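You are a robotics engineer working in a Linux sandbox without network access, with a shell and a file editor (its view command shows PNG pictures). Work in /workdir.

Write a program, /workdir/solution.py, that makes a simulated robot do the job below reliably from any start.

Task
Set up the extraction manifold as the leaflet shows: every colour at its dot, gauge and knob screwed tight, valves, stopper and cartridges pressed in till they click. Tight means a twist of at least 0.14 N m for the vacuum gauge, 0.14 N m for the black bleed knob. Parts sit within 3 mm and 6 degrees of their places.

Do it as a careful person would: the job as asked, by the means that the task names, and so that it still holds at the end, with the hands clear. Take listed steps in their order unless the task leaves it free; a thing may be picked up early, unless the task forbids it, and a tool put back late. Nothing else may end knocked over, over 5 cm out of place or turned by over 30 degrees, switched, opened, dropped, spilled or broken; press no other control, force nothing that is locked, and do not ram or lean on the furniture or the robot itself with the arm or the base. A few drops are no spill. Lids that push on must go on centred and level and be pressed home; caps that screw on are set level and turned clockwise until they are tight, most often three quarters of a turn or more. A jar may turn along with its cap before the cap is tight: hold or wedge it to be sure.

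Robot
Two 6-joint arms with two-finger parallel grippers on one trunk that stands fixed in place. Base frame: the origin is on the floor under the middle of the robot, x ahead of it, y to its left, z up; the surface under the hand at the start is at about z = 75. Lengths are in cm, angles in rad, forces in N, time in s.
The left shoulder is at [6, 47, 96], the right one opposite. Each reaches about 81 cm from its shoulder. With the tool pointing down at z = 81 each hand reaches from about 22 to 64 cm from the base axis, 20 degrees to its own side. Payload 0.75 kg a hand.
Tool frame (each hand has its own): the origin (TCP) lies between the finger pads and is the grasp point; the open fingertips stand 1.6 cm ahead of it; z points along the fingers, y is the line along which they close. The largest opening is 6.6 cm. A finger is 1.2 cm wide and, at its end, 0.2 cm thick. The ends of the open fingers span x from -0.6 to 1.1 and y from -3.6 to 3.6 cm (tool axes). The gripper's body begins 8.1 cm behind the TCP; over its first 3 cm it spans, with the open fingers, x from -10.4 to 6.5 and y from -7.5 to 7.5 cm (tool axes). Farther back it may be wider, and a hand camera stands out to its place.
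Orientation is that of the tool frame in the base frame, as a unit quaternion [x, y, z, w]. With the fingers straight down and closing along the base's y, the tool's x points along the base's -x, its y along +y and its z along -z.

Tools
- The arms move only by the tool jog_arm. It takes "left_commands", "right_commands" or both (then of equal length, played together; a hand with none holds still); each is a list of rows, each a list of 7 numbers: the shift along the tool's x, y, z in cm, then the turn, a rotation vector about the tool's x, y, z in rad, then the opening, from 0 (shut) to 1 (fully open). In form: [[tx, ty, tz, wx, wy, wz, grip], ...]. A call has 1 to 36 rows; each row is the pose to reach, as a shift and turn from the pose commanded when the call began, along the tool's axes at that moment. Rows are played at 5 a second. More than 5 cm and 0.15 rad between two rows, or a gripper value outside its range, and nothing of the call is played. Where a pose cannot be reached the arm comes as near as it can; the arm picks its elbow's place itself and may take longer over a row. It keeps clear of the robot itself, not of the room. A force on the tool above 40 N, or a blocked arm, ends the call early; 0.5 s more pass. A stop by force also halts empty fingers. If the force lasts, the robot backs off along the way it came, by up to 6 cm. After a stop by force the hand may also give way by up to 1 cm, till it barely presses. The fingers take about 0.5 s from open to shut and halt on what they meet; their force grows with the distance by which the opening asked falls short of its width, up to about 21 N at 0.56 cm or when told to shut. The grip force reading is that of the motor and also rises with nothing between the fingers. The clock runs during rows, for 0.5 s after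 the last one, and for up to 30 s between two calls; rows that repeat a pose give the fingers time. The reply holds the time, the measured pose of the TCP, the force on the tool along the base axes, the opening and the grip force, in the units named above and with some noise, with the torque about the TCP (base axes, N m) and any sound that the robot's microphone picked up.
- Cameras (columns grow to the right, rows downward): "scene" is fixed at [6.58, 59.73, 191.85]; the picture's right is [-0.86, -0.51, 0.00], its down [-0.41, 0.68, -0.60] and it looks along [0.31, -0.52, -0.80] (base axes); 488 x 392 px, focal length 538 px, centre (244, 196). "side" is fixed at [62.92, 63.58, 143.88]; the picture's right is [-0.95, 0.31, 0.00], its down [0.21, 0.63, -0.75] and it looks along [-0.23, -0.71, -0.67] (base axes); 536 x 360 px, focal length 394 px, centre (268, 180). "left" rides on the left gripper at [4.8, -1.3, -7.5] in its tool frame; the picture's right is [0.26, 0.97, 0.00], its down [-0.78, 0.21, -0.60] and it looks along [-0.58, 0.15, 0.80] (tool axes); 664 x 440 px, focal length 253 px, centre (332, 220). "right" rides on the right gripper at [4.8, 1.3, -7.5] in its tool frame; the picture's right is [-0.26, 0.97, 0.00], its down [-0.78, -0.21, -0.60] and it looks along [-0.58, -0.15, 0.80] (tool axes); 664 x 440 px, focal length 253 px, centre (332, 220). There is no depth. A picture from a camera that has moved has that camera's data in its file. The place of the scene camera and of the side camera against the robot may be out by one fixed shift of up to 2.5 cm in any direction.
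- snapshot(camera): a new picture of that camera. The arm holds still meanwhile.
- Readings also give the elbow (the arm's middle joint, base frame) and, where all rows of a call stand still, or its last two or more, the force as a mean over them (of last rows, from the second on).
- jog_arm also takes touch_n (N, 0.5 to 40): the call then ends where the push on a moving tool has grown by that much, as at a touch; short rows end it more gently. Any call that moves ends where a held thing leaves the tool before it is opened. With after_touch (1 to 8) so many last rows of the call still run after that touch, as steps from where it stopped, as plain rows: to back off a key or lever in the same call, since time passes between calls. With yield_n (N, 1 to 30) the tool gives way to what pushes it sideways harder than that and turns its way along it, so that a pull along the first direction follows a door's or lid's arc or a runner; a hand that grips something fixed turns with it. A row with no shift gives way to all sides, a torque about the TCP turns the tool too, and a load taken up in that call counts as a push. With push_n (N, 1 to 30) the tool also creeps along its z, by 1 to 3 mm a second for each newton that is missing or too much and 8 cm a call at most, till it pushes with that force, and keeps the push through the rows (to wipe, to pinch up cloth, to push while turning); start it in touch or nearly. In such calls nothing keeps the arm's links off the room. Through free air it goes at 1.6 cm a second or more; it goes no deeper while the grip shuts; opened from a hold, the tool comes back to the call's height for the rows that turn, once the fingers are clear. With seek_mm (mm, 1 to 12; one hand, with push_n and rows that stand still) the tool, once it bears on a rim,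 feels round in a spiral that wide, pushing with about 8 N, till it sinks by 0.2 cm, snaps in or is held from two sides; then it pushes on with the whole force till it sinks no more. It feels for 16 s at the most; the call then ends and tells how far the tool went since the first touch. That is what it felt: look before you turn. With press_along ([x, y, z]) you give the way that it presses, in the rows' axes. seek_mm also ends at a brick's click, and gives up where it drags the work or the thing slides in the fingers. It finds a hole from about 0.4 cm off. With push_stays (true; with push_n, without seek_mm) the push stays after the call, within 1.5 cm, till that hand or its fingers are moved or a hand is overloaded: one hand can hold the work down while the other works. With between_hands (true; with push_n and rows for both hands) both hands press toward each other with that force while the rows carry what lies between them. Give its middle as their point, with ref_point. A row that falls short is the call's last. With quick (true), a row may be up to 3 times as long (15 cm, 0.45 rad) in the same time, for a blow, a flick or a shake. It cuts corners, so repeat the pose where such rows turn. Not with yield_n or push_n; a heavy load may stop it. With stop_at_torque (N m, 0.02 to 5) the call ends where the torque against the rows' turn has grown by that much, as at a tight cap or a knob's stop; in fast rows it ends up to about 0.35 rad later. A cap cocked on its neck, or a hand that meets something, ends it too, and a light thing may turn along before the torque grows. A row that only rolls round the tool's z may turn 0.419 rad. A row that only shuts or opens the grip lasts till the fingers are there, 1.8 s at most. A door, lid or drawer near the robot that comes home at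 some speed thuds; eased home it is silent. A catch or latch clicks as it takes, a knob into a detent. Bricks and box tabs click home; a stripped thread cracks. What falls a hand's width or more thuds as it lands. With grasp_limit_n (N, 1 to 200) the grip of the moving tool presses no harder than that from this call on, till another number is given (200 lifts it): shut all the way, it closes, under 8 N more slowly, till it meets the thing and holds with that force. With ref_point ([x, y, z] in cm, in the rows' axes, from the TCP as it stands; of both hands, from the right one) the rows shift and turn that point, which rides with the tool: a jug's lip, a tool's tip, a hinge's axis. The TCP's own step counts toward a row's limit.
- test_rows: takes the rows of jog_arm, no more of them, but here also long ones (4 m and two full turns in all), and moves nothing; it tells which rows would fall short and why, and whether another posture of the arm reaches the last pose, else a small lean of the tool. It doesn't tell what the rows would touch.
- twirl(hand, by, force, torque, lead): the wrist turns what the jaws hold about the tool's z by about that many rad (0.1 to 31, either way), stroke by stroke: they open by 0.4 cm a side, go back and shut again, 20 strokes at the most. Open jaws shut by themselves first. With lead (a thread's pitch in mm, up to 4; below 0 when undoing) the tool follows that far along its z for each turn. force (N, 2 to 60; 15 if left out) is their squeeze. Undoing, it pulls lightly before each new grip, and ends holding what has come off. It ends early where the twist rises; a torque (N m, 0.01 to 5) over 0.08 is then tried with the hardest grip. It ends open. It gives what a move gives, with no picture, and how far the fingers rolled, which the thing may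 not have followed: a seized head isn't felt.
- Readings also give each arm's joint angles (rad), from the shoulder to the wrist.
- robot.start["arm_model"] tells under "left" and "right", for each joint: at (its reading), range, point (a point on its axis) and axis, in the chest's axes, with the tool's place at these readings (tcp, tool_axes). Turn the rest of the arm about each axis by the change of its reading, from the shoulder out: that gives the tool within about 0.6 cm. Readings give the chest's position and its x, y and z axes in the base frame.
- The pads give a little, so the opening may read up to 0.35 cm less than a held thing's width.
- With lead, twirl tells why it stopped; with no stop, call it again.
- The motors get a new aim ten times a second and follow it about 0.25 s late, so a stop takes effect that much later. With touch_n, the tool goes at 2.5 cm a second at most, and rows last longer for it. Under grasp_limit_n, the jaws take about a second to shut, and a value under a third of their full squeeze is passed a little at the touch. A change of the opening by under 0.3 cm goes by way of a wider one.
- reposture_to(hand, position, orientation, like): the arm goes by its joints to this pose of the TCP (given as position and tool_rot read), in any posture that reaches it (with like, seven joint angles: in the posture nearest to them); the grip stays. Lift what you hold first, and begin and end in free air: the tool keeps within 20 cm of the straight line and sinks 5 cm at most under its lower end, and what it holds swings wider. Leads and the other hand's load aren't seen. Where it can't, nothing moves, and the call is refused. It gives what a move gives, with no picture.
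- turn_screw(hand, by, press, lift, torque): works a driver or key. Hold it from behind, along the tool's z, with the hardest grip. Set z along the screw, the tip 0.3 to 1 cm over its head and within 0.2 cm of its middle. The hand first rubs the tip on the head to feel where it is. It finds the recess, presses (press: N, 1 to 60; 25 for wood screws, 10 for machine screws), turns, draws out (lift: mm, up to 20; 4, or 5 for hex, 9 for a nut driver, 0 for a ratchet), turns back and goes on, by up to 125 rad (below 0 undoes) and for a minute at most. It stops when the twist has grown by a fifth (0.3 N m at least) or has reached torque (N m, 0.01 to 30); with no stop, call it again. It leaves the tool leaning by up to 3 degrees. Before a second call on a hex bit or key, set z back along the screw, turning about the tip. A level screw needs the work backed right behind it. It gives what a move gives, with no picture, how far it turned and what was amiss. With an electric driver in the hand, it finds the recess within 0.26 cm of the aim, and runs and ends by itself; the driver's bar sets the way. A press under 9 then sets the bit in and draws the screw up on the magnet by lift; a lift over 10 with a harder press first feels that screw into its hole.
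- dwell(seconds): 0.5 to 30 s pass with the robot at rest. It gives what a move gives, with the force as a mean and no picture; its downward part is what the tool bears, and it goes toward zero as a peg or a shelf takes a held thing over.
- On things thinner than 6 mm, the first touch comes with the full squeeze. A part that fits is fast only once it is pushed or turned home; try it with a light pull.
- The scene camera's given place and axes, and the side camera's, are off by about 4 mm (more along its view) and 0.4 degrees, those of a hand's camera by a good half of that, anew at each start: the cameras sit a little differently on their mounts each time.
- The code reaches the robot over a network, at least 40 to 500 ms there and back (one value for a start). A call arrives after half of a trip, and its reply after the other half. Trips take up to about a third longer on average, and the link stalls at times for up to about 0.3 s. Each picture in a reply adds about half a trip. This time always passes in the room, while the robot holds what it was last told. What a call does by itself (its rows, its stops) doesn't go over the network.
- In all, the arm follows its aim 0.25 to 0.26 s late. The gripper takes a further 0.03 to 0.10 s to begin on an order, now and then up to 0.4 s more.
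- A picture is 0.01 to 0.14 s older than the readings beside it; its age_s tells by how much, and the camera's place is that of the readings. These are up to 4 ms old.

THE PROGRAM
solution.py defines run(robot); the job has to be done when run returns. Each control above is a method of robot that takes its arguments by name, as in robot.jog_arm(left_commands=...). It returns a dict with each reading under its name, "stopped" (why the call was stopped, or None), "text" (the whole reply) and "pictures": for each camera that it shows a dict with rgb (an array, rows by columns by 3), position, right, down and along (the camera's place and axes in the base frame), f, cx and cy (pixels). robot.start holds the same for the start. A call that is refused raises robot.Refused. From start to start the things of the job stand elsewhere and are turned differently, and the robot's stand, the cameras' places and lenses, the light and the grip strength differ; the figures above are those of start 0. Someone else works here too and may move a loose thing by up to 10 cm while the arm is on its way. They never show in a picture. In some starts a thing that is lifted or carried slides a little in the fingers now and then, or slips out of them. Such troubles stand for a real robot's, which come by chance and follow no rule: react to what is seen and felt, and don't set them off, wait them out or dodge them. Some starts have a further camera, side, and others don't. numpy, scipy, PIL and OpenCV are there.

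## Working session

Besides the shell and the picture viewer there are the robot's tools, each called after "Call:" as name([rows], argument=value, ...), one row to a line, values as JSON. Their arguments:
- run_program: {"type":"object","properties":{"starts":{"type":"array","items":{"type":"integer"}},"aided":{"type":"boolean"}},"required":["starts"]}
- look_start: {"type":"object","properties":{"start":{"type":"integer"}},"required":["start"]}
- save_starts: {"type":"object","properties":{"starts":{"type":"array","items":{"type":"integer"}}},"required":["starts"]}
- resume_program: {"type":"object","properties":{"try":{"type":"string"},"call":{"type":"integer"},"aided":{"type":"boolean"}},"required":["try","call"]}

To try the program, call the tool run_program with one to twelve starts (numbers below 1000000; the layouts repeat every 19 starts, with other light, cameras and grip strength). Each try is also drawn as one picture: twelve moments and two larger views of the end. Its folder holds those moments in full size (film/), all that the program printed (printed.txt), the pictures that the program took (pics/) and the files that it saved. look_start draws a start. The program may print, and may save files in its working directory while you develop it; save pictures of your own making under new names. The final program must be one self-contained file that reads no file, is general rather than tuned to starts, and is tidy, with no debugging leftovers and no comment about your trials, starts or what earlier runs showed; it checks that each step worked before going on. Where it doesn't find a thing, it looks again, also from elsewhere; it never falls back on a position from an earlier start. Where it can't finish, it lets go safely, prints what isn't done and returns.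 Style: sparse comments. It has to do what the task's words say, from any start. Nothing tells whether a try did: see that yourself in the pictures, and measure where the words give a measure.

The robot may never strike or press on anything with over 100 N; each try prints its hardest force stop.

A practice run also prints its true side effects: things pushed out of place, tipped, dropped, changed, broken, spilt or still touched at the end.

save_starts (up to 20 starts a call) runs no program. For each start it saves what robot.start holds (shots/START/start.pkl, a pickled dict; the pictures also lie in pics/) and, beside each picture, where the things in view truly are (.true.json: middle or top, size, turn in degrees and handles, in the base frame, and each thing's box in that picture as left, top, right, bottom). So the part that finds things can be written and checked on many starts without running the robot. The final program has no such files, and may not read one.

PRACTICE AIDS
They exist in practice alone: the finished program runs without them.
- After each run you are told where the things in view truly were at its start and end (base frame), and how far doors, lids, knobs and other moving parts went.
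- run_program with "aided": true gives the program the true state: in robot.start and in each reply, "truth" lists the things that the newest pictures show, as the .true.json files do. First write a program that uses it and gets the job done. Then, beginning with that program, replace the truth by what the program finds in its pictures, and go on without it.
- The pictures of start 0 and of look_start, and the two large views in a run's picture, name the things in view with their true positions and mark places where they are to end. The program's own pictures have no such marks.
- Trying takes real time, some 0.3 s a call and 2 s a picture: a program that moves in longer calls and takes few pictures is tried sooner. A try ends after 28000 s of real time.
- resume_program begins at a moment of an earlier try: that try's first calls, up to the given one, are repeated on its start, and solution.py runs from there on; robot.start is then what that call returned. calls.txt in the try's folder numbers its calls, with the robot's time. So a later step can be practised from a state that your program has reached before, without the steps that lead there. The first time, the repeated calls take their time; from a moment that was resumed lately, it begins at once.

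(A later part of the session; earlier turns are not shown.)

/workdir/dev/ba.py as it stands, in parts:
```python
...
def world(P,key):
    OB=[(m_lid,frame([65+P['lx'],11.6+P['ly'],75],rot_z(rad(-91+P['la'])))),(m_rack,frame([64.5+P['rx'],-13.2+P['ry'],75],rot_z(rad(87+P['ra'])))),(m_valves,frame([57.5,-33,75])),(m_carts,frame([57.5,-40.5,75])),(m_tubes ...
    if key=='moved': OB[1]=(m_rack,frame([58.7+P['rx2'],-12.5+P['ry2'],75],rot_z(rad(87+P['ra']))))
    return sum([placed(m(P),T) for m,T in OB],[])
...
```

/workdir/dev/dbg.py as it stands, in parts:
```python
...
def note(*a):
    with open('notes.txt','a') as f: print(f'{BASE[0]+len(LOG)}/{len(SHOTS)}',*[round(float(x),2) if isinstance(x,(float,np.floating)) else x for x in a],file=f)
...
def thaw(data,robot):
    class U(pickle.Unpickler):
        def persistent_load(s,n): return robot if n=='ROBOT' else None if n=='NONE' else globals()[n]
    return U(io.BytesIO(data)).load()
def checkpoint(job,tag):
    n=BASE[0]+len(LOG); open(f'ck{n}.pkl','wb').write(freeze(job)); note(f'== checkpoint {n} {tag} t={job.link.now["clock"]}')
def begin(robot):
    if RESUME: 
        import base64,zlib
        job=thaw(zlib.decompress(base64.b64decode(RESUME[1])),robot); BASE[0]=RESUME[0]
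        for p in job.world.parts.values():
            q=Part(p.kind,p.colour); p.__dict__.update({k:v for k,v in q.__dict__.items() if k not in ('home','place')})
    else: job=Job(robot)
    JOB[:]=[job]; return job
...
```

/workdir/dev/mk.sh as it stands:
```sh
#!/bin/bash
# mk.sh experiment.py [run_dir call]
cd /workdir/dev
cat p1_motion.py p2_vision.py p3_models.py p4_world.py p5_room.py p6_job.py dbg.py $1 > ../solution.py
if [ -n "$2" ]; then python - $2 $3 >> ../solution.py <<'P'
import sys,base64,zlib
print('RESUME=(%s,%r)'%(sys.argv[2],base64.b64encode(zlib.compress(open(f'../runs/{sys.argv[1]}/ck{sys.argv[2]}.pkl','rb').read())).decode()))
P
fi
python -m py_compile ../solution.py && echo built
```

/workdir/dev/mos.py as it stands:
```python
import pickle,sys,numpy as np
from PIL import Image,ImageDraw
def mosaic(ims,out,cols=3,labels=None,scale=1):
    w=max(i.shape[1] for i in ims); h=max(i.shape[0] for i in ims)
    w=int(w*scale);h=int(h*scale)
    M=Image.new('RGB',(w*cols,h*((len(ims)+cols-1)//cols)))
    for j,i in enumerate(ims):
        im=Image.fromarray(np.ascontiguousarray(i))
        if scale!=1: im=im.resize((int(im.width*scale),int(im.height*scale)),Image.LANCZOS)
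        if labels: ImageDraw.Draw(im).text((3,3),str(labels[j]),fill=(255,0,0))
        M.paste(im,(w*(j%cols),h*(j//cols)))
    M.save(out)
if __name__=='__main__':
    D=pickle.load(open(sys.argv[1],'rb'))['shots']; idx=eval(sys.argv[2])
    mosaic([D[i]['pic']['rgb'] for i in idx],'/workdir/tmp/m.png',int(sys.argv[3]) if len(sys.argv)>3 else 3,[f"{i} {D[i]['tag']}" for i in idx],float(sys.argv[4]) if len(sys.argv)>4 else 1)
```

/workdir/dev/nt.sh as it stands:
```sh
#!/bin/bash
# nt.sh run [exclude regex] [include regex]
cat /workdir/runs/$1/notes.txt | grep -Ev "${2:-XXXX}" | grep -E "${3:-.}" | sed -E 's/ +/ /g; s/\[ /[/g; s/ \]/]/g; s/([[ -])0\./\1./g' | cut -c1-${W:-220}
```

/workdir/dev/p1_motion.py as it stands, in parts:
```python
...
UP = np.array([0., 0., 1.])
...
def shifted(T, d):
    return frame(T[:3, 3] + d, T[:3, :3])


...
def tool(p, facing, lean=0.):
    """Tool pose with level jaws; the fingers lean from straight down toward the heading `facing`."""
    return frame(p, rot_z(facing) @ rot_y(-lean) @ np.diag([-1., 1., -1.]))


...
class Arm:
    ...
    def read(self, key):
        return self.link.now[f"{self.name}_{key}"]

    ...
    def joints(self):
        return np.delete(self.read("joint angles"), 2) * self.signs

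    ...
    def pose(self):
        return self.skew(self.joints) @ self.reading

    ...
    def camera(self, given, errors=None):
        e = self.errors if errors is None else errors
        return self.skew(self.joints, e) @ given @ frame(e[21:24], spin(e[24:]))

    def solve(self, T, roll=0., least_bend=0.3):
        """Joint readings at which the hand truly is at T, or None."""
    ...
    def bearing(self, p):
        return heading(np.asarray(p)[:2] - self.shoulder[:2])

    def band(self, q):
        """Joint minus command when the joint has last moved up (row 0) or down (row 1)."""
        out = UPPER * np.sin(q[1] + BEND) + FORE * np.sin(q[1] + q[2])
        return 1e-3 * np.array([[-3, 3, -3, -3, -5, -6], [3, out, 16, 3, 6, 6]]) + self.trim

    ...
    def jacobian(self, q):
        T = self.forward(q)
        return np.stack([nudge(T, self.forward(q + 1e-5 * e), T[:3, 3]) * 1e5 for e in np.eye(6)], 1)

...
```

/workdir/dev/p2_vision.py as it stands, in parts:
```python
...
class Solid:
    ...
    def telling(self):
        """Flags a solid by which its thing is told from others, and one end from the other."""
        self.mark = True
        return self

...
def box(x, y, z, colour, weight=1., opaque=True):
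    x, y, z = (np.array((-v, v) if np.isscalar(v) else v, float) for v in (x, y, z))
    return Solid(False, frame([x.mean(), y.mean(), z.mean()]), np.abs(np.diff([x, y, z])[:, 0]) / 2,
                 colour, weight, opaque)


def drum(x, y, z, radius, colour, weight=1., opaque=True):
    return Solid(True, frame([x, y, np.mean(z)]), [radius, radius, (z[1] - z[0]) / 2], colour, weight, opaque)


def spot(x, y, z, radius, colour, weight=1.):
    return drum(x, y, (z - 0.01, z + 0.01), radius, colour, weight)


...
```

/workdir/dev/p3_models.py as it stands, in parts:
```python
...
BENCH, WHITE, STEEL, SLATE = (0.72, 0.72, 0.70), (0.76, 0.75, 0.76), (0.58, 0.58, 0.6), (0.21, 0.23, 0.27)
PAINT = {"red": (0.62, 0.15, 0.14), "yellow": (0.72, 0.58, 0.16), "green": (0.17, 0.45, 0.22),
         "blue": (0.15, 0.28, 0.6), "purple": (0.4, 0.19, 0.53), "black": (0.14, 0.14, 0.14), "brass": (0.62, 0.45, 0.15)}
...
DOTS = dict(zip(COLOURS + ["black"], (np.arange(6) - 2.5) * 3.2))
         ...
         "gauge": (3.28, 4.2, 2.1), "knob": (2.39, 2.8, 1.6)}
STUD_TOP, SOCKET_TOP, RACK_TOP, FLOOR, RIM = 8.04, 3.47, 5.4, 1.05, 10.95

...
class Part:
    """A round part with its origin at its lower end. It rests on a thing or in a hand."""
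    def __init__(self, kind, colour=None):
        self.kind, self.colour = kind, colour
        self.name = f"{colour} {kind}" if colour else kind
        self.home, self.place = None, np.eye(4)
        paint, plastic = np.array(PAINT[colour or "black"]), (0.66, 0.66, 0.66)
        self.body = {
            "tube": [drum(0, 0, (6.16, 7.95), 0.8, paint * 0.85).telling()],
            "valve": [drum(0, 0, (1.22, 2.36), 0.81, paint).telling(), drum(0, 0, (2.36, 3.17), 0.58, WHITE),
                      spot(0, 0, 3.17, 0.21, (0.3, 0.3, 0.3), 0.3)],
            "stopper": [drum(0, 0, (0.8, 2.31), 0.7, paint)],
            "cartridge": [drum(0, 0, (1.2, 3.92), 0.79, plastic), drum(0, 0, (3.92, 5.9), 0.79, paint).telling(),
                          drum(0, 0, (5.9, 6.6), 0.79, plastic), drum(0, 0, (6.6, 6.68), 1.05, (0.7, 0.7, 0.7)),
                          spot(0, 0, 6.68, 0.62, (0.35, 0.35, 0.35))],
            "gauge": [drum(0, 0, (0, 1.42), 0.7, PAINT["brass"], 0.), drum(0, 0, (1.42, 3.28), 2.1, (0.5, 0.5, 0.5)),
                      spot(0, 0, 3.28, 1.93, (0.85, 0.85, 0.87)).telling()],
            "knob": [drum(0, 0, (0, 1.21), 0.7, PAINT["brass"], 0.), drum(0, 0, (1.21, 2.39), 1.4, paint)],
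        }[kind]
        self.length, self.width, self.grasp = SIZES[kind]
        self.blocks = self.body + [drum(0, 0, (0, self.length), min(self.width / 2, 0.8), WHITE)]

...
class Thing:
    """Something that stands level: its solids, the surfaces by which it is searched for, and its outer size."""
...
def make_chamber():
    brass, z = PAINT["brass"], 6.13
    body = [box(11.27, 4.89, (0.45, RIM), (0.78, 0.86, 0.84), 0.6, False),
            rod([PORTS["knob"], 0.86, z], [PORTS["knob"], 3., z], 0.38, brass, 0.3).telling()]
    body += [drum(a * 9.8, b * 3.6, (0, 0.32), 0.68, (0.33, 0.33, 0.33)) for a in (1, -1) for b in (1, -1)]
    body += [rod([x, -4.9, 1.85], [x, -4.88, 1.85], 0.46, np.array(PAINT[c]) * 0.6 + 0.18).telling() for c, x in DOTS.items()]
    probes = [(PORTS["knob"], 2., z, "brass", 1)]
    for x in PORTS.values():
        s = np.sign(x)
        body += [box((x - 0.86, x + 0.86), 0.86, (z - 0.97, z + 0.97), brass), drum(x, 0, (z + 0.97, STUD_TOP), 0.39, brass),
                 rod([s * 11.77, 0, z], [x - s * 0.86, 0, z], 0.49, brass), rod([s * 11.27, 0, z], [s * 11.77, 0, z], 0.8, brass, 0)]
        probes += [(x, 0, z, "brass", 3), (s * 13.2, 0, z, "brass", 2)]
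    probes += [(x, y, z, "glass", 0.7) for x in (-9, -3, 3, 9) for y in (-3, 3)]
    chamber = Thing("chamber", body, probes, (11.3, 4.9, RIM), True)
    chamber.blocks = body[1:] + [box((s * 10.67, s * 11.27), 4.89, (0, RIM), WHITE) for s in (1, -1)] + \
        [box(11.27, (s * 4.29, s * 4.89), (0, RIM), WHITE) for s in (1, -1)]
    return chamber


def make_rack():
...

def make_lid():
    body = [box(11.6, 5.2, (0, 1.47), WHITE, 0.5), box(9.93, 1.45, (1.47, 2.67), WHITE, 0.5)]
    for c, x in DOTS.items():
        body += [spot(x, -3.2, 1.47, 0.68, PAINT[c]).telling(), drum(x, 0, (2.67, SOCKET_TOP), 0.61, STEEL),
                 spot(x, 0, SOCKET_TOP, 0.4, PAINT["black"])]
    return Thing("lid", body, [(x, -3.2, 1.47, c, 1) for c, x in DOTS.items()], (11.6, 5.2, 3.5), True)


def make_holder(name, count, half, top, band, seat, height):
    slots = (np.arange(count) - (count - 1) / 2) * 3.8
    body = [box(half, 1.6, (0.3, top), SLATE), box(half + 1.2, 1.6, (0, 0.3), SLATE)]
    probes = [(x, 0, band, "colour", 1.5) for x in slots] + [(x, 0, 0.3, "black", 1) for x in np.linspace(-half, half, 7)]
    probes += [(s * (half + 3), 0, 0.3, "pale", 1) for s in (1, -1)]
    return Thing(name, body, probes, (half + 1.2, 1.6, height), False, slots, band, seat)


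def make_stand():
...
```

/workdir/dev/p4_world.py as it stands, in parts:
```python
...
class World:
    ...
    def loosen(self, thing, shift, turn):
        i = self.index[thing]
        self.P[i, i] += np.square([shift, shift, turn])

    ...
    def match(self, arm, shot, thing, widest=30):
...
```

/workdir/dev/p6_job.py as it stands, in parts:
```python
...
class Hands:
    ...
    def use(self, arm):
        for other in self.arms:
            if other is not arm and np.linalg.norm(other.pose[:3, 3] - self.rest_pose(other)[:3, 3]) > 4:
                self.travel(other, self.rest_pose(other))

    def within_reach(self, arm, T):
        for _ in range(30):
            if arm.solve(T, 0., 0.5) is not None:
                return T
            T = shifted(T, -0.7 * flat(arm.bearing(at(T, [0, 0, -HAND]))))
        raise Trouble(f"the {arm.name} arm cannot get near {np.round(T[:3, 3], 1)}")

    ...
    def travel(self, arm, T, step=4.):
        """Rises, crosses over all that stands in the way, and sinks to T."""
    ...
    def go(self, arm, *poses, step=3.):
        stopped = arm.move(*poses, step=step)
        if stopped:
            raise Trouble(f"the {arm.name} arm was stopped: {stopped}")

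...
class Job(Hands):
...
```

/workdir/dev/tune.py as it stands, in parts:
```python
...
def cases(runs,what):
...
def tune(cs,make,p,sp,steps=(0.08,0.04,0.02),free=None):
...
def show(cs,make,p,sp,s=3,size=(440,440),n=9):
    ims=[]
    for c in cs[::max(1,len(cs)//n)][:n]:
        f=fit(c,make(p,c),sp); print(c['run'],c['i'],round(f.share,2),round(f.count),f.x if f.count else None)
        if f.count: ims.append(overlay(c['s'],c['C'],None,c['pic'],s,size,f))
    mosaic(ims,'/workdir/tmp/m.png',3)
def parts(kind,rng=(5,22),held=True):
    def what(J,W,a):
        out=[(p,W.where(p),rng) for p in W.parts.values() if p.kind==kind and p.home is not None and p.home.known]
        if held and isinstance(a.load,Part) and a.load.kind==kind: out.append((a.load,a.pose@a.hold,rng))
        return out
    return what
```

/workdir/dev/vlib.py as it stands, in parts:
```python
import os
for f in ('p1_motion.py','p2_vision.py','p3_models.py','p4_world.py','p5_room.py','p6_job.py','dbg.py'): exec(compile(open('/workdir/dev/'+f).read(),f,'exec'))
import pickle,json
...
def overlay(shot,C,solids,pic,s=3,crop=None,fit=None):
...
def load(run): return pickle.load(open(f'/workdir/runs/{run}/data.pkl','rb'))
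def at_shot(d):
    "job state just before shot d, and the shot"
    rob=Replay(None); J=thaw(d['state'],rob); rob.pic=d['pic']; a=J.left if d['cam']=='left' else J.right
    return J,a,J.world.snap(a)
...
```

View /workdir/tmp/m.png

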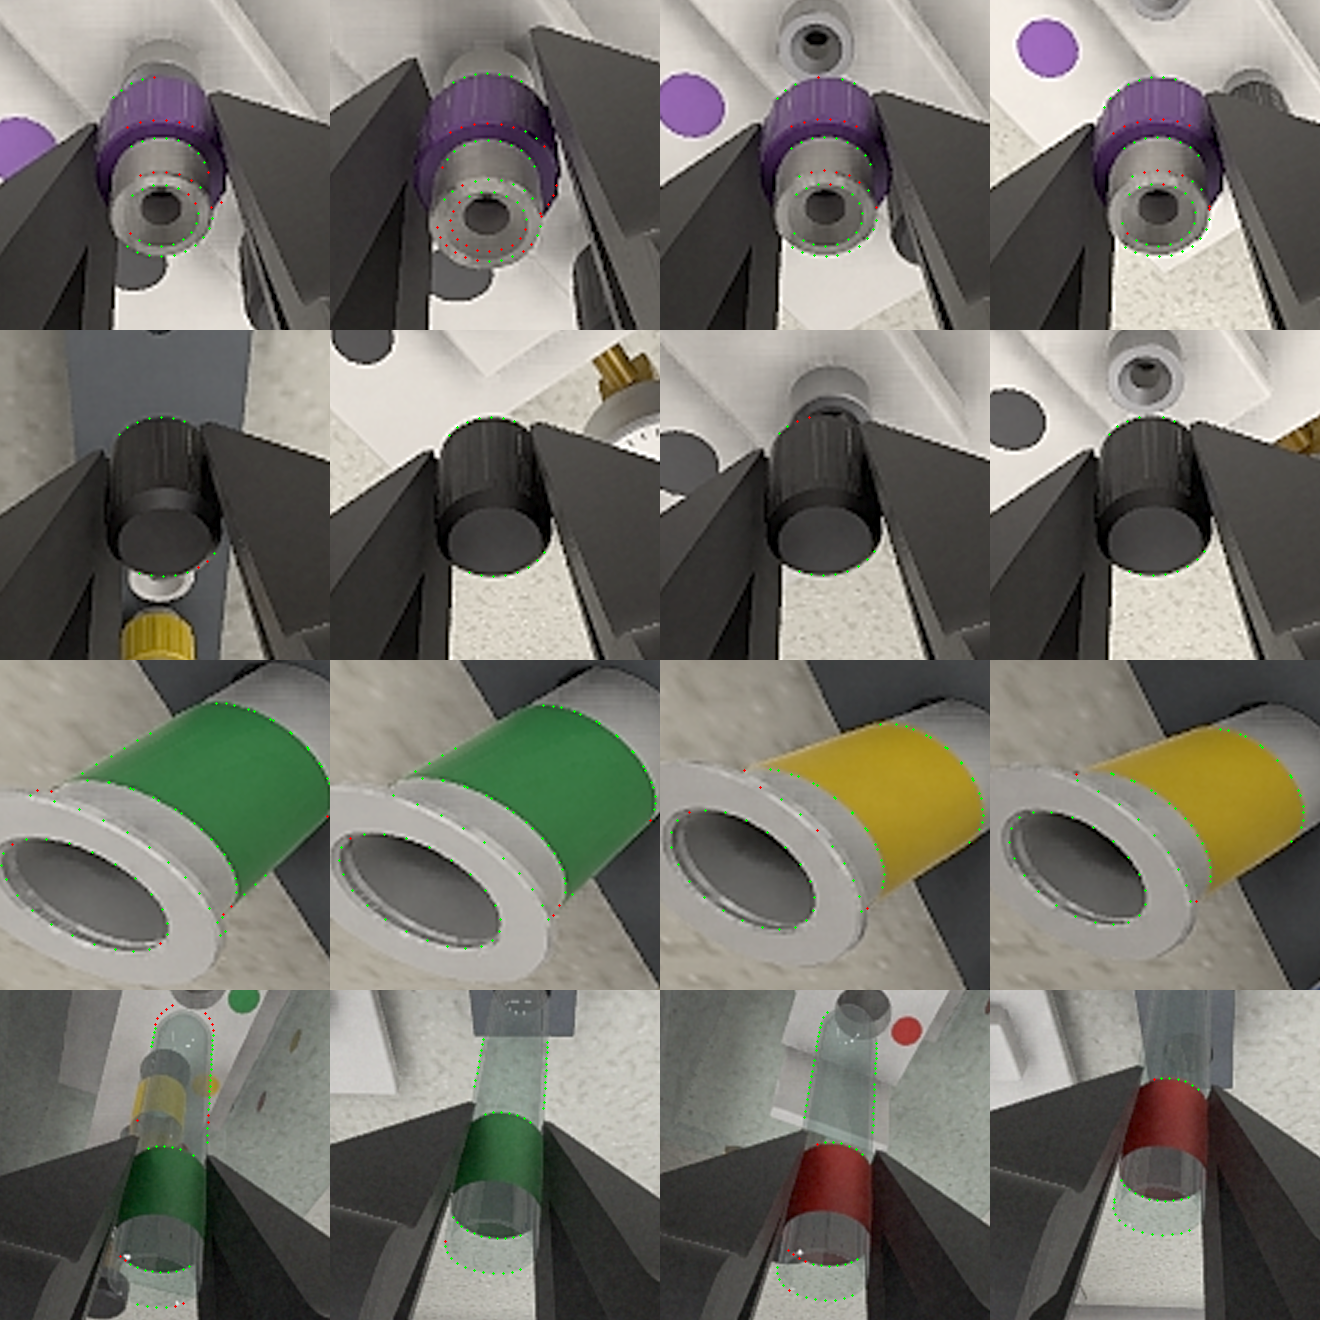

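```bash
cd /workdir/dev; python - <<'E'
s=open('p3_models.py').read()
a=s.index('            "tube": [drum'); b=s.index('            "cartridge": [drum')
s=s[:a]+'''            "tube": [drum(0, 0, (6.15, 8.), 0.8, paint * 0.85).telling(), drum(0, 0, (0.8, 8.8), 0.79, GLASS, 0.4, False)],
            "valve": [drum(0, 0, (1.24, 2.41), 0.81, paint).telling(), drum(0, 0, (2.41, 3.17), 0.58, plastic),
                      spot(0, 0, 3.17, 0.42, FUNNEL, 0.5)],
            "stopper": [drum(0, 0, (0.74, 2.22), 0.7, paint), drum(0, 0, (2.22, 2.31), 0.53, paint)],
'''+s[b:]
a=s.index('            "gauge": [drum'); b=s.index('            "knob": [drum')
s=s[:a]+'''            "gauge": [drum(0, 0, (0, 1.47), 0.7, PAINT["brass"], 0.), drum(0, 0, (1.47, 3.06), 2.11, (0.42, 0.42, 0.42), 0.5),
                      spot(0, 0, 3.28, 1.93, (0.75, 0.75, 0.77), 0.5), spot(0, 0, 3.32, 0.175, (0.2, 0.2, 0.2), 2).telling()],
'''+s[b:]
s=s.replace('''PAINT = {''','''GLASS, FUNNEL = (0.78, 0.86, 0.84), (0.4, 0.4, 0.4)
PAINT = {''')
s=s.replace("(0.78, 0.86, 0.84), 0.6, False),\n            rod","GLASS, 0.6, False),\n            rod")
open('p3_models.py','w').write(s)
s=open('dbg.py').read()
a=s.index("        for p in job.world.parts.values():"); b=s.index("    else: job=Job(robot)")
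s=s[:a]+s[b:]
s=s.replace("    return U(io.BytesIO(data)).load()\n","""    job=U(io.BytesIO(data)).load(); W=job.world
    for p in W.parts.values():
        q=Part(p.kind,p.colour); p.__dict__.update({k:v for k,v in q.__dict__.items() if k not in ('home','place') and (k in ('body','blocks','length','width','grasp') or k not in p.__dict__)})
    for t,q in ((W.chamber,make_chamber()),(W.rack,make_rack()),(W.lid,make_lid()),(W.stand,make_stand())):
        t.__dict__.update({k:v for k,v in q.__dict__.items() if k not in ('level','known','parts')})
    return job
""")
open('dbg.py','w').write(s)
E
cat > t12.py <<'E'
from tune import *
sp=[.3,.3,.4,.02,.02,.02]
def what(J,W,a): return [(W.lid,a.pose@a.hold,(5,30))] if a.load is W.lid else [(W.lid,W.pose(W.lid),(5,28))] if W.lid.known else []
cs=[c for c in cases(['019_start0','017_start0'],what) if c['i']<(12 if c['run'][2]=='9' else 2)]+[c for c in cases(['016_start0'],what) if c['i']>20]
def make(p,c):
    body = [box(p['L'], p['W'], (p['zb'], 1.47), WHITE, 0.5), box(p['l'], p['w'], (1.47, p['zt']), WHITE, 0.3)]
    for c, x in DOTS.items():
        body += [spot(x, p['y'], 1.47, p['rd'], PAINT[c]).telling(), drum(x, 0, (p['zt'], p['zs']), p['rs'], STEEL,.5),spot(x, 0, p['zs'], p['rf'], FUNNEL,.5)]
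    return body
p=tune(cs,make,dict(L=11.6,W=5.2,zb=.7,l=9.93,w=1.45,zt=2.67,y=-3.2,rd=.68,zs=3.47,rs=.59,rf=.42),sp,(0.05,0.02)); show(cs,make,p,sp,2,(440,440))
E
time python t12.py
```

```text
start 0.681 14
0.05 0.695 {'L': 11.5, 'W': 5.2, 'zb': 0.7, 'l': 9.93, 'w': 1.4, 'zt': 2.67, 'y': -3.15, 'rd': 0.68, 'zs': 3.47, 'rs': 0.59, 'rf': 0.42}
0.02 0.714 {'L': 11.5, 'W': 5.2, 'zb': 0.7, 'l': 9.93, 'w': 1.4, 'zt': 2.67, 'y': -3.17, 'rd': 0.68, 'zs': 3.47, 'rs': 0.61, 'rf': 0.42}
019_start0 0 0.8 141 [-0.08 -0.09  0.03 -0.   -0.01 -0.01]
019_start0 1 0.81 140 [-0.11 -0.08  0.04 -0.   -0.   -0.01]
019_start0 2 0.98 113 [-0.03 -0.1  -0.53 -0.   -0.01  0.  ]
019_start0 3 0.86 93 [-0.07 -0.05 -0.42  0.   -0.   -0.  ]
019_start0 4 0.92 126 [ 0.05 -0.1  -0.44 -0.   -0.01  0.  ]
019_start0 5 0.87 127 [ 0.08 -0.1  -0.38 -0.   -0.    0.  ]
017_start0 0 0.81 140 [ 0.    0.03  0.01  0.    0.   -0.01]
017_start0 1 0.82 141 [-0.   -0.03  0.03  0.    0.   -0.  ]
016_start0 21 0.82 88 [-0.07  0.   -0.    0.    0.01  0.  ]
real	0m38.328s
user	1m10.752s
sys	0m0.585s
```

View /workdir/tmp/m.png

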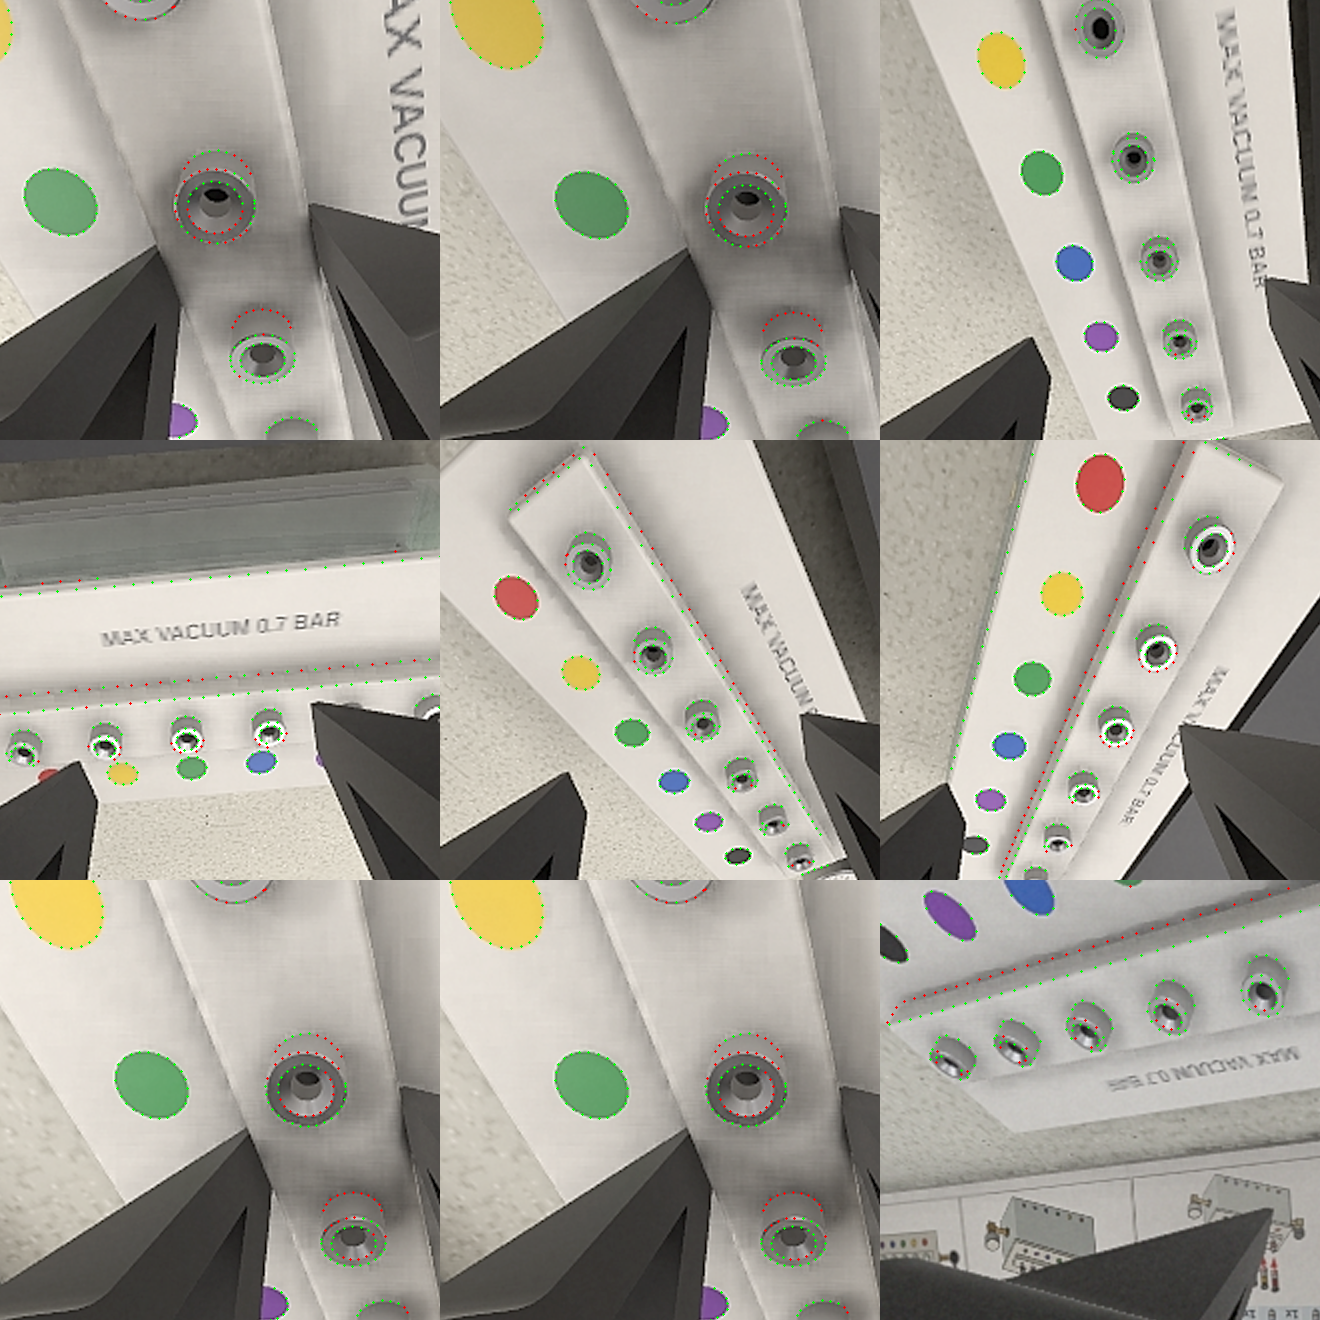

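```bash
cd /workdir/dev; python - <<'E'
s=open('p3_models.py').read()
a=s.index('def make_lid'); b=s.index('def make_holder')
s=s[:a]+'''def make_lid():
    body = [box(11.55, 5.2, (PLUG, 1.47), WHITE, 0.5), box(9.93, 1.4, (1.47, 2.67), WHITE, 0.3)]
    for c, x in DOTS.items():
        body += [spot(x, -3.17, 1.47, 0.68, PAINT[c]).telling(), drum(x, 0, (2.67, SOCKET_TOP), 0.6, STEEL, 0.5),
                 spot(x, 0, SOCKET_TOP, 0.42, FUNNEL, 0.5)]
    lid = Thing("lid", body, [(x, -3.17, 1.47, c, 1) for c, x in DOTS.items()], (11.6, 5.2, 3.5), True)
    lid.blocks = body + [box(10.6, 4.2, (0, PLUG), WHITE)]
    return lid


'''+s[b:]
s=s.replace("STUD_TOP, SOCKET_TOP, RACK_TOP, FLOOR, RIM = 8.04, 3.47, 5.4, 1.05, 10.95","STUD_TOP, SOCKET_TOP, RACK_TOP, FLOOR, RIM, PLUG = 8.04, 3.47, 5.4, 1.05, 10.95, 0.7")
open('p3_models.py','w').write(s)
E
cat > t12.py <<'E'
from vlib import *
ims=[]
for run,idx in (('014_start0',(46,56,60,62)),('019_start0',(0,3)),('016_start0',(24,6))):
  D=load(run)['shots']
  for i in idx:
    J,a,s=at_shot(D[i]); W=J.world; W.loosen(W.chamber,.1,.01)
    if W.lid.level: W.lid.level=RIM-PLUG
    fit=W.match(a,s,W.chamber); print(run,i,round(fit.share,2),round(fit.count),fit.x if fit.count else None)
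    ims.append(overlay(s,a.camera(s.T),W.chamber.body,D[i]['pic'],1,None,fit)[:330] if fit.count else D[i]['pic']['rgb'][:330])
mosaic(ims,'/workdir/tmp/m.png',2)
E
time python t12.py
```

```text
014_start0 46 0.67 78 [-0.23  0.14 -0.04 -0.    0.    0.02]
014_start0 56 0.92 132 [ 0.   -0.   -0.03 -0.   -0.   -0.  ]
014_start0 60 0.0 0 None
014_start0 62 0.72 10 [-0.02 -0.12 -0.02 -0.   -0.    0.  ]
019_start0 0 0.0 0 None
019_start0 3 0.61 66 [ 0.08 -0.09 -0.17 -0.    0.    0.  ]
016_start0 24 0.87 101 [-0.05 -0.04 -0.07 -0.   -0.   -0.  ]
016_start0 6 0.9 67 [-0.06  0.03 -0.03  0.   -0.   -0.  ]
real	0m1.663s
user	0m1.740s
sys	0m0.104s
```

View /workdir/tmp/m.png

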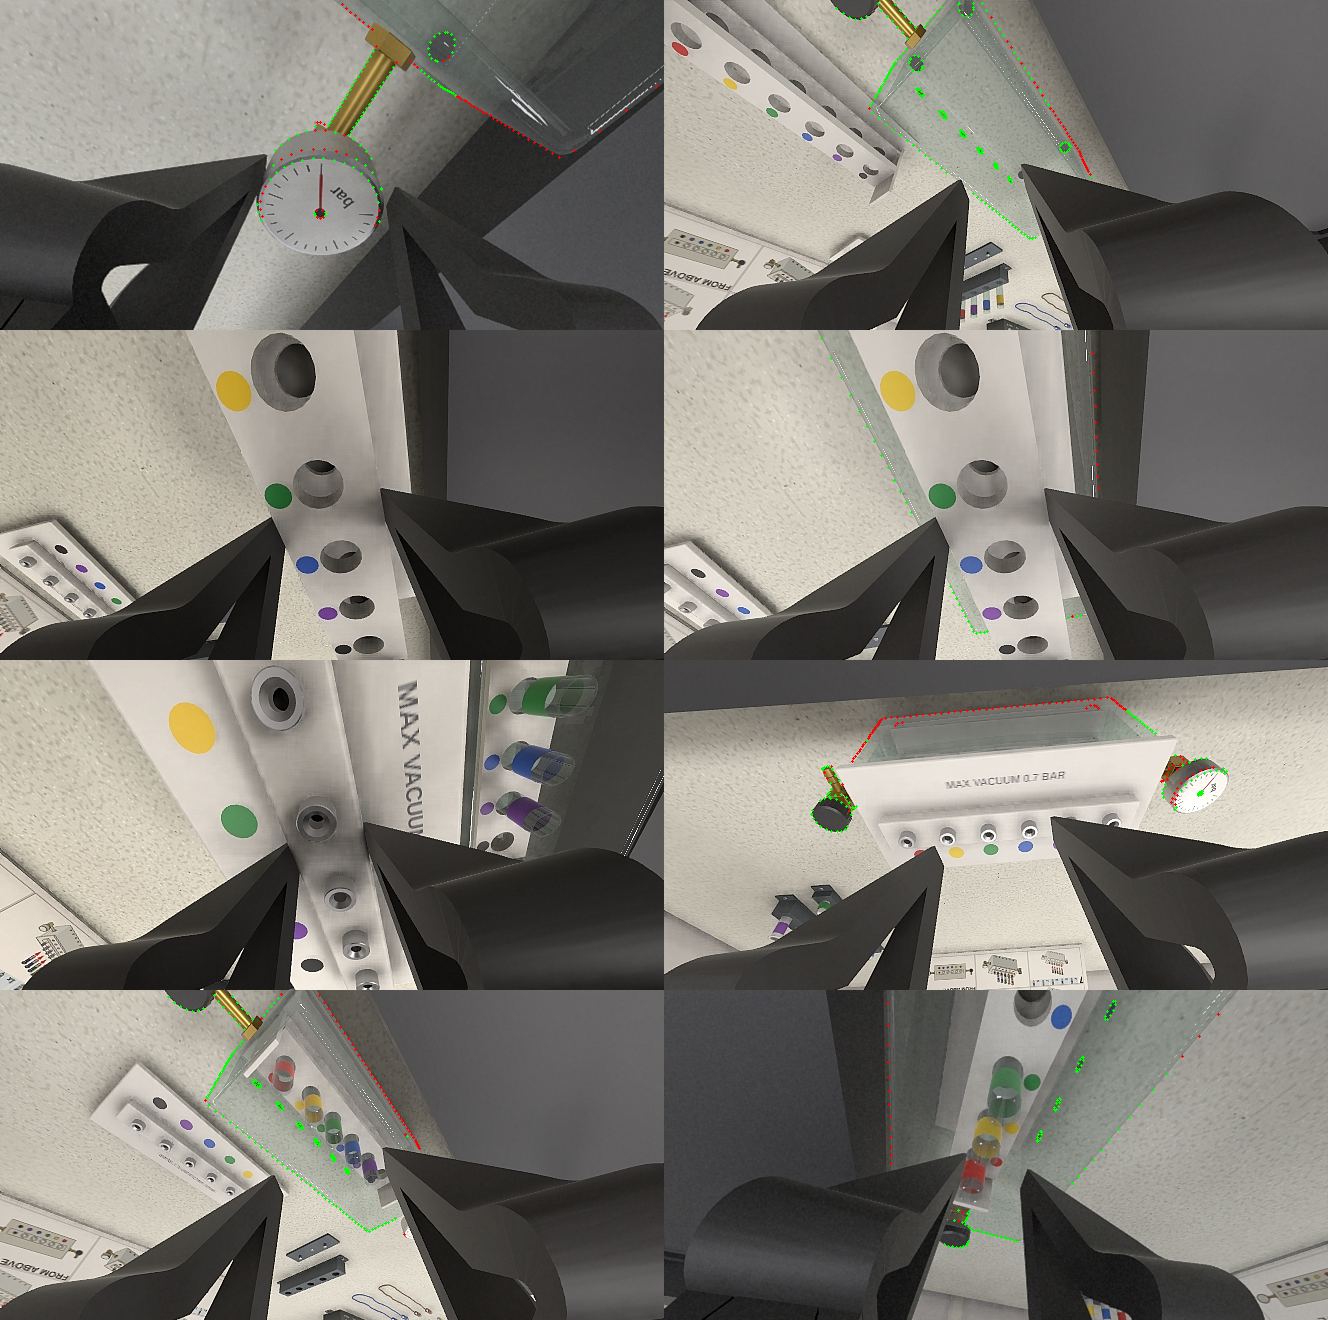

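```bash
cd /workdir/dev
cat > e7.py <<'E'
@guarded
def run(J):
    rng=np.random.default_rng(1)
    for a,places in ((J.right,[(26,-9,100,0),(26,4,100,0.2),(40,-20,90,0),(60,-38,92,.3),(50,-33,86,0)]),(J.left,[(26,-8,100,.3),(26,25,95,0),(60,26,90,.3),(46,18,86,.1)])):
        J.use(a)
        for x,y,z,l in places:
            for rep in range(2):
                p=np.array([x,y,z])+rng.normal(0,1,3)
                T=tool(p,a.bearing(p),l)
                J.travel(a,J.within_reach(a,shifted(T,4*UP)))
                T=shifted(T,[*rng.normal(0,.15,2),0])
                J.go(a,shifted(T,1.2*UP),step=1.)
                T=shifted(T,[*rng.normal(0,.1,2),0])
                out=[]
                for k in range(4):
                    J.go(a,T,step=1.); out+=[a.pose[:3,3]-T[:3,3]]
                    note('q',(a.joints-a.solve(T,a.joints[5]))*1000,(a.joints-a.command)*1000,a.way)
                note('err',a.name,x,y,*out)
E
./mk.sh e7.py 019_start0 486
```

```text
built
```

Call:
resume_program(try="019_start0", call=486)

```text
start 0: the program ran to its end; ended at 853 s after 109 calls; force stops 0; side effects: none; picture: runs/020_start0/film.png
truly, at the start (base frame, cm): glass vacuum chamber middle [37.6, -6.0, 80.5], turned 60.0 degrees; white tube rack middle [64.5, -13.2, 79.3], turned 87.0 degrees; manifold lid middle [65.0, 11.6, 76.7], turned -91.0 degrees; red banded collection tube middle [60.8, 28.5, 79.8], turned -90.0 degrees; yellow banded collection tube middle [49.4, 28.5, 79.8], turned -90.0 degrees; green banded collection tube middle [64.6, 28.5, 79.8], turned -90.0 degrees; blue banded collection tube middle [53.2, 28.5, 79.8], turned -90.0 degrees; purple banded collection tube middle [57.0, 28.5, 79.8], turned -90.0 degrees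; red flow valve middle [51.8, -33.0, 77.4], turned -90.0 degrees; red banded sorbent cartridge middle [65.1, -40.5, 78.8], turned -90.0 degrees; yellow flow valve middle [63.2, -33.0, 77.4], turned -90.0 degrees; yellow banded sorbent cartridge middle [57.5, -40.5, 78.8], turned -90.0 degrees; green flow valve middle [48.0, -33.0, 77.4], turned -90.0 degrees; green banded sorbent cartridge middle [53.7, -40.5, 78.8], turned -90.0 degrees; blue flow valve middle [67.0, -33.0, 77.4], turned -90.0 degrees; blue banded sorbent cartridge middle [61.3, -40.5, 78.8], turned -90.0 degrees
truly, at the end (base frame, cm): glass vacuum chamber middle [25.7, -1.2, 80.5], turned 91.0 degrees; white tube rack middle [25.7, -1.8, 80.3], turned 91.0 degrees; manifold lid middle [25.7, -1.7, 87.0], turned 91.0 degrees; red banded collection tube middle [25.8, -9.8, 80.8], turned -153.0 degrees; yellow banded collection tube middle [25.8, -6.7, 80.8], turned -140.0 degrees; green banded collection tube middle [25.7, -3.4, 80.8], turned -157.0 degrees; blue banded collection tube middle [25.7, -0.2, 80.8], turned -136.0 degrees; purple banded collection tube middle [25.5, 3.0, 80.8], turned -142.0 degrees; red flow valve middle [51.8, -33.0, 77.4], turned -90.0 degrees; red banded sorbent cartridge middle [65.1, -40.5, 78.8], turned -90.0 degrees; yellow flow valve middle [63.2, -33.0, 77.4], turned -90.0 degrees; yellow banded sorbent cartridge middle [57.5, -40.5, 78.8], turned -90.0 degrees; green flow valve middle [48.0, -33.0, 77.4], turned -90.0 degrees; green banded sorbent cartridge middle [53.7, -40.5, 78.8], turned -90.0 degrees; blue flow valve middle [67.0, -33.0, 77.4], turned -90.0 degrees; blue banded sorbent cartridge middle [61.3, -40.5, 78.8], turned -90.0 degrees
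```

```bash
cd /workdir/dev; ./nt.sh 020_start0 " q "; ./nt.sh 020_start0 "err" | sed -E 's/\.[0-9]+//g' | head -32
```

```text
492/0 err right 26 -9 [.08 -.03 -.15] [.12 -.06 -.21] [-.08 .03 -.02] [-.04 .07 -.13]
498/0 err right 26 -9 [-.08 .1 -.03] [-.13 -.08 -.14] [-.02 .06 -.14] [.15 -.07 -.05]
504/0 err right 26 4 [. -.01 .07] [.14 -.19 .07] [.14 .11 .02] [-.05 .04 -.09]
510/0 err right 26 4 [.02 -.03 .12] [.01 .04 .01] [. -.07 .1] [.03 .12 .1]
516/0 err right 40 -20 [-.02 -.04 .11] [.01 -.03 -.06] [.04 .19 -.08] [-.18 .06 .01]
522/0 err right 40 -20 [-.02 -. .13] [-.12 .01 -.15] [-.14 -.06 -.2] [.12 -.03 .09]
528/0 err right 60 -38 [-.01 .03 .17] [-.01 .09 -.17] [-.07 . -.05] [.07 .02 .07]
534/0 err right 60 -38 [-.03 -.03 .] [-.01 -.01 -.37] [-.05 -.01 -.21] [. .03 .18]
540/0 err right 50 -33 [.02 -.07 .01] [-.01 .01 .05] [.01 -.05 -.16] [-.06 .09 .07]
546/0 err right 50 -33 [-.09 .13 .05] [.08 .04 -.06] [.09 -.11 -.1] [-.04 .04 .06]
553/0 err left 26 -8 [.05 .13 .02] [.15 -.09 -.32] [.09 -.17 .3] [-.06 -.04 .37]
559/0 err left 26 -8 [.17 .05 .26] [-.05 -.04 .16] [-.28 .22 -1.09] [.07 -.09 .55]
565/0 err left 26 25 [-.1 . -.03] [-.13 -.01 -.15] [.03 -.29 .33] [.02 .04 .09]
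571/0 err left 26 25 [.11 -.05 .01] [-.13 -.03 -.21] [.16 -.26 .34] [.09 -.1 .12]
577/0 err left 60 26 [-.28 .07 -.46] [-.1 .08 -.38] [.09 .09 .03] [-.22 .06 -.26]
583/0 err left 60 26 [-.22 .23 -.47] [-.1 -.05 -.46] [.09 -.07 .38] [-.07 .12 .04]
589/0 err left 46 18 [-.17 -.01 -.25] [.25 -.24 .16] [.03 -.01 .12] [.1 .04 .01]
595/0 err left 46 18 [.26 -.04 .08] [-.09 .18 -.28] [.06 -.03 .11] [.02 .05 .09]
489/0 q [-2 1 5 2 -5 -2] [1 6 -7 -4 5 -] [-1. 1. 1. 1. -1. 1.]
490/0 q [- 3 5 -4 -4 -2] [-2 8 9 - -3 -] [1. 1. -1. -1. 1. 1.]
491/0 q [1 3 -1  2 -2] [-1 46 5 -6 1 -] [1. -1. -1. 1. 1. 1.]
492/0 q [1 -1 7 2 -9 -2] [5 41 -3 -4 - -] [-1. -1. 1. 1. -1. 1.]
495/0 q [3   -1 -2 4] [1 7 -10 -9 8 4] [1. 1. 1. 1. -1. 1.]
496/0 q [1 1 2  4 3] [6 8 -8 -7 4 7] [-1. 1. 1. 1. 1. -1.]
497/0 q [ 3  2 -2 3] [6 10 4 -5 7 7] [-1. 1. -1. 1. -1. -1.]
498/0 q [-1 3 -2 -4 2 3] [4 47 1 - 2 7] [-1. -1. -1. -1. 1. -1.]
501/0 q [ -1   - -] [5 50 -10 -5 8 -3] [-1. -1. 1. 1. -1. 1.]
502/0 q [-1 -1  -6 4 1] [3 50 -10 -2 3 -1] [-1. -1. 1. -1. 1. 1.]
503/0 q [-1 -1 2  -10 1] [-2 5 6 -6 -1 -1] [1. 1. -1. 1. -1. 1.]
504/0 q [ 3 -4 2 4 2] [-2 10 4 -4  -] [1. 1. -1. 1. 1. 1.]
507/0 q [-  -1 - 2 -1] [3 53 -12 -8 11 -3] [-1. -1. 1. 1. -1. 1.]
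508/0 q [- -1 1 1 -3 -1] [-1 51 -14 -6 11 -3] [1. -1. 1. 1. -1. 1.]
509/0 q [3 -1 - -8 2 ] [2 51 3 -4 1 -1] [1. -1. -1. -1. 1. 1.]
510/0 q [- -1 - - -6 2] [3 7 3 -7 3 ] [-1. 1. -1. 1. -1. 1.]
513/0 q [- -2 -1 2 4 -4] [4 5 -8 -4 10 ] [-1. 1. 1. 1. -1. -1.]
514/0 q [ 3  -3  -4] [- 8 -6  8 ] [1. 1. 1. -1. -1. -1.]
515/0 q [4 3   -6 5] [3 8 -6 -6 3 1] [1. 1. 1. 1. -1. 1.]
516/0 q [4 -2 5  - 5] [9 41 -1 -6 -1 10] [-1. -1. 1. 1. 1. -1.]
519/0 q [2 -3 2 -6 - 4] [1 1 -6 -2 8 1] [1. 1. 1. -1. -1. 1.]
520/0 q [ 2 2  -2 -] [5 4 -6 -6 6 4] [-1. 1. 1. 1. -1. -1.]
521/0 q [-1 5 - 2 4 -2] [5 7 3 -4 4 2] [-1. 1. -1. 1. 1. -1.]
522/0 q [-1 -1 - -3 -2 -2] [5 42 3  6 2] [-1. -1. -1. -1. -1. -1.]
525/0 q [1 -2 -1 -1 3 -1] [ 3 -11 1 13 1] [1. 1. 1. -1. -1. -1.]
526/0 q [1 -1 6  -9 -] [6 4 -4 -6 3 2] [-1. 1. 1. 1. -1. -1.]
527/0 q [-  1  1 1] [5 6 6 -6  4] [-1. 1. -1. 1. 1. -1.]
528/0 q [-  -1  - 1] [5 6 3 -6 10 4] [-1. 1. -1. 1. -1. -1.]
531/0 q [- 2 -2 3 5 1] [5 8 -12 -3 16 2] [-1. 1. 1. 1. -1. -1.]
532/0 q [1 2 9 -3 -13 1] [ 8 -4  4 2] [1. 1. 1. -1. -1. -1.]
533/0 q [- 2 4 - -2 -] [4 8 12 -7 -6. ] [-1. 1. -1. 1. 1. -1.]
534/0 q [- - -4 5 7 -1] [4 49 5 -1 4. -] [-1. -1. -1. 1. 1. -1.]
```

```bash
cd /workdir/dev; cat > e7.py <<'E'
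@guarded
def run(J):
    rng=np.random.default_rng(1); R=[]
    for a,places in ((J.right,[(26,-9,100,0),(26,4,100,0.2),(60,-38,92,.3),(50,-33,88,0)]),(J.left,[(26,-8,100,.3),(26,25,95,0),(60,26,90,.3),(46,18,88,.1)])):
        J.use(a)
        for x,y,z,l in places:
            for rep in range(4):
                p=np.array([x,y,z])+rng.normal(0,1,3)
                T=tool(p,a.bearing(p),l); row=[]
                J.travel(a,J.within_reach(a,shifted(T,5*UP)))
                row.append((a.joints,a.command.copy(),a.way.copy(),a.solve(J.within_reach(a,shifted(T,5*UP))),a.band(a.joints)))
                for h,s,st in ((2.5,.15,1.),(1.2,.08,.5),(0.3,.03,.4),(-.4,0,.4)):
                    T=shifted(T,[*rng.normal(0,s,2),0])
                    J.go(a,shifted(T,h*UP),step=st)
                    row.append((a.joints,a.command.copy(),a.way.copy(),a.solve(shifted(T,h*UP)),a.band(a.joints)))
                R.append((a.name,x,y,row,a.jacobian(a.joints)))
    pickle.dump(R,open('R.pkl','wb'))
E
./mk.sh e7.py 019_start0 486
```

```text
built
```

Call:
resume_program(try="019_start0", call=486)

```text
start 0: the program ran to its end; ended at 852 s after 92 calls; force stops 0; side effects: none; picture: runs/021_start0/film.png
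truly, at the start (base frame, cm): glass vacuum chamber middle [37.6, -6.0, 80.5], turned 60.0 degrees; white tube rack middle [64.5, -13.2, 79.3], turned 87.0 degrees; manifold lid middle [65.0, 11.6, 76.7], turned -91.0 degrees; red banded collection tube middle [60.8, 28.5, 79.8], turned -90.0 degrees; yellow banded collection tube middle [49.4, 28.5, 79.8], turned -90.0 degrees; green banded collection tube middle [64.6, 28.5, 79.8], turned -90.0 degrees; blue banded collection tube middle [53.2, 28.5, 79.8], turned -90.0 degrees; purple banded collection tube middle [57.0, 28.5, 79.8], turned -90.0 degrees; red flow valve middle [51.8, -33.0, 77.4], turned -90.0 degrees; red banded sorbent cartridge middle [65.1, -40.5, 78.8], turned -90.0 degrees; yellow flow valve middle [63.2, -33.0, 77.4], turned -90.0 degrees; yellow banded sorbent cartridge middle [57.5, -40.5, 78.8], turned -90.0 degrees; green flow valve middle [48.0, -33.0, 77.4], turned -90.0 degrees; green banded sorbent cartridge middle [53.7, -40.5, 78.8], turned -90.0 degrees; blue flow valve middle [67.0, -33.0, 77.4], turned -90.0 degrees; blue banded sorbent cartridge middle [61.3, -40.5, 78.8], turned -90.0 degrees
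truly, at the end (base frame, cm): glass vacuum chamber middle [25.7, -1.2, 80.5], turned 91.0 degrees; white tube rack middle [25.7, -1.8, 80.3], turned 91.0 degrees; manifold lid middle [25.7, -1.7, 87.0], turned 91.0 degrees; red flow valve middle [51.8, -33.0, 77.4], turned -90.0 degrees; red banded sorbent cartridge middle [65.1, -40.5, 78.8], turned -90.0 degrees; yellow flow valve middle [63.2, -33.0, 77.4], turned -90.0 degrees; yellow banded sorbent cartridge middle [57.5, -40.5, 78.8], turned -90.0 degrees; green flow valve middle [48.0, -33.0, 77.4], turned -90.0 degrees; green banded sorbent cartridge middle [53.7, -40.5, 78.8], turned -90.0 degrees; blue flow valve middle [67.0, -33.0, 77.4], turned -90.0 degrees; blue banded sorbent cartridge middle [61.3, -40.5, 78.8], turned -90.0 degrees; purple flow valve middle [25.6, 3.1, 89.6], turned -35.0 degrees; purple banded sorbent cartridge middle [49.9, -40.5, 78.8], turned -90.0 degrees; black port stopper middle [25.6, 6.3, 89.3], turned -34.0 degrees; vacuum gauge middle [25.4, 14.9, 83.8], turned -148.0 degrees; black bleed knob middle [26.1, -17.3, 83.5], turned -53.0 degrees
 line 278, in move
    return self.follow(self.track(poses, step))
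                       ~~~~~~~~~~^^^^^^^^^^^^^
  File "solution.py", line 207, in track
    raise Trouble(f"the {self.name} arm cannot reach {np.round(T[:3, 3], 1)}")
<run_path>.Trouble: the left arm cannot reach [ 26.9  -9.2 104.3]
```

```bash
cd /workdir/dev; cat > t12.py <<'E'
import pickle,numpy as np,sys
np.set_printoptions(linewidth=200,suppress=True,precision=2)
R=pickle.load(open(f'../runs/{sys.argv[1]}/R.pkl','rb'))
for j in (0,1,2,3,4):
    print('joint',j,'(cmd step, joint step, lag)')
    for n,x,y,row,Jac in R[1::4]:
        print('  ',n[0],x,y,f'lag0 {(row[0][0]-row[0][1])[j]*1e3:.0f} |',' | '.join(f'{(b[1]-a[1])[j]*1e3:.0f} {(b[0]-a[0])[j]*1e3:.0f} {(b[0]-b[1])[j]*1e3:.0f}' for a,b in zip(row,row[1:])),' band',(row[-1][4][:,j]*1e3).round())
for n in ('right','left'):
    E=np.array([[Jac[:3]@(r[0]-r[3]) for r in row] for m,x,y,row,Jac in R if m==n])
    print(n,'rms xy',np.sqrt((E[...,:2]**2).sum(-1).mean(0)),'z',np.sqrt((E[...,2]**2).mean(0)))
    print(' joint rms',np.sqrt(np.mean([[(r[0]-r[3])**2 for r in row[2:]] for m,x,y,row,Jac in R if m==n],(0,1)))*1e3)
E
python t12.py 021_start0
```

```text
Traceback (most recent call last):
  File "/workdir/dev/t12.py", line 3, in <module>
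    R=pickle.load(open(f'../runs/{sys.argv[1]}/R.pkl','rb'))
                  ~~~~^^^^^^^^^^^^^^^^^^^^^^^^^^^^^^^^^^^^^
FileNotFoundError: [Errno 2] No such file or directory: '../runs/021_start0/R.pkl'
```

```bash
cd /workdir/dev; sed -i 's/(26,-8,100,.3)/(26,-6,97,.4)/; s/(26,4,100,0.2)/(26,4,98,0.3)/; s/(60,26,90,.3)/(60,26,90,.4)/' e7.py; ./mk.sh e7.py 019_start0 486
```

```text
built
```

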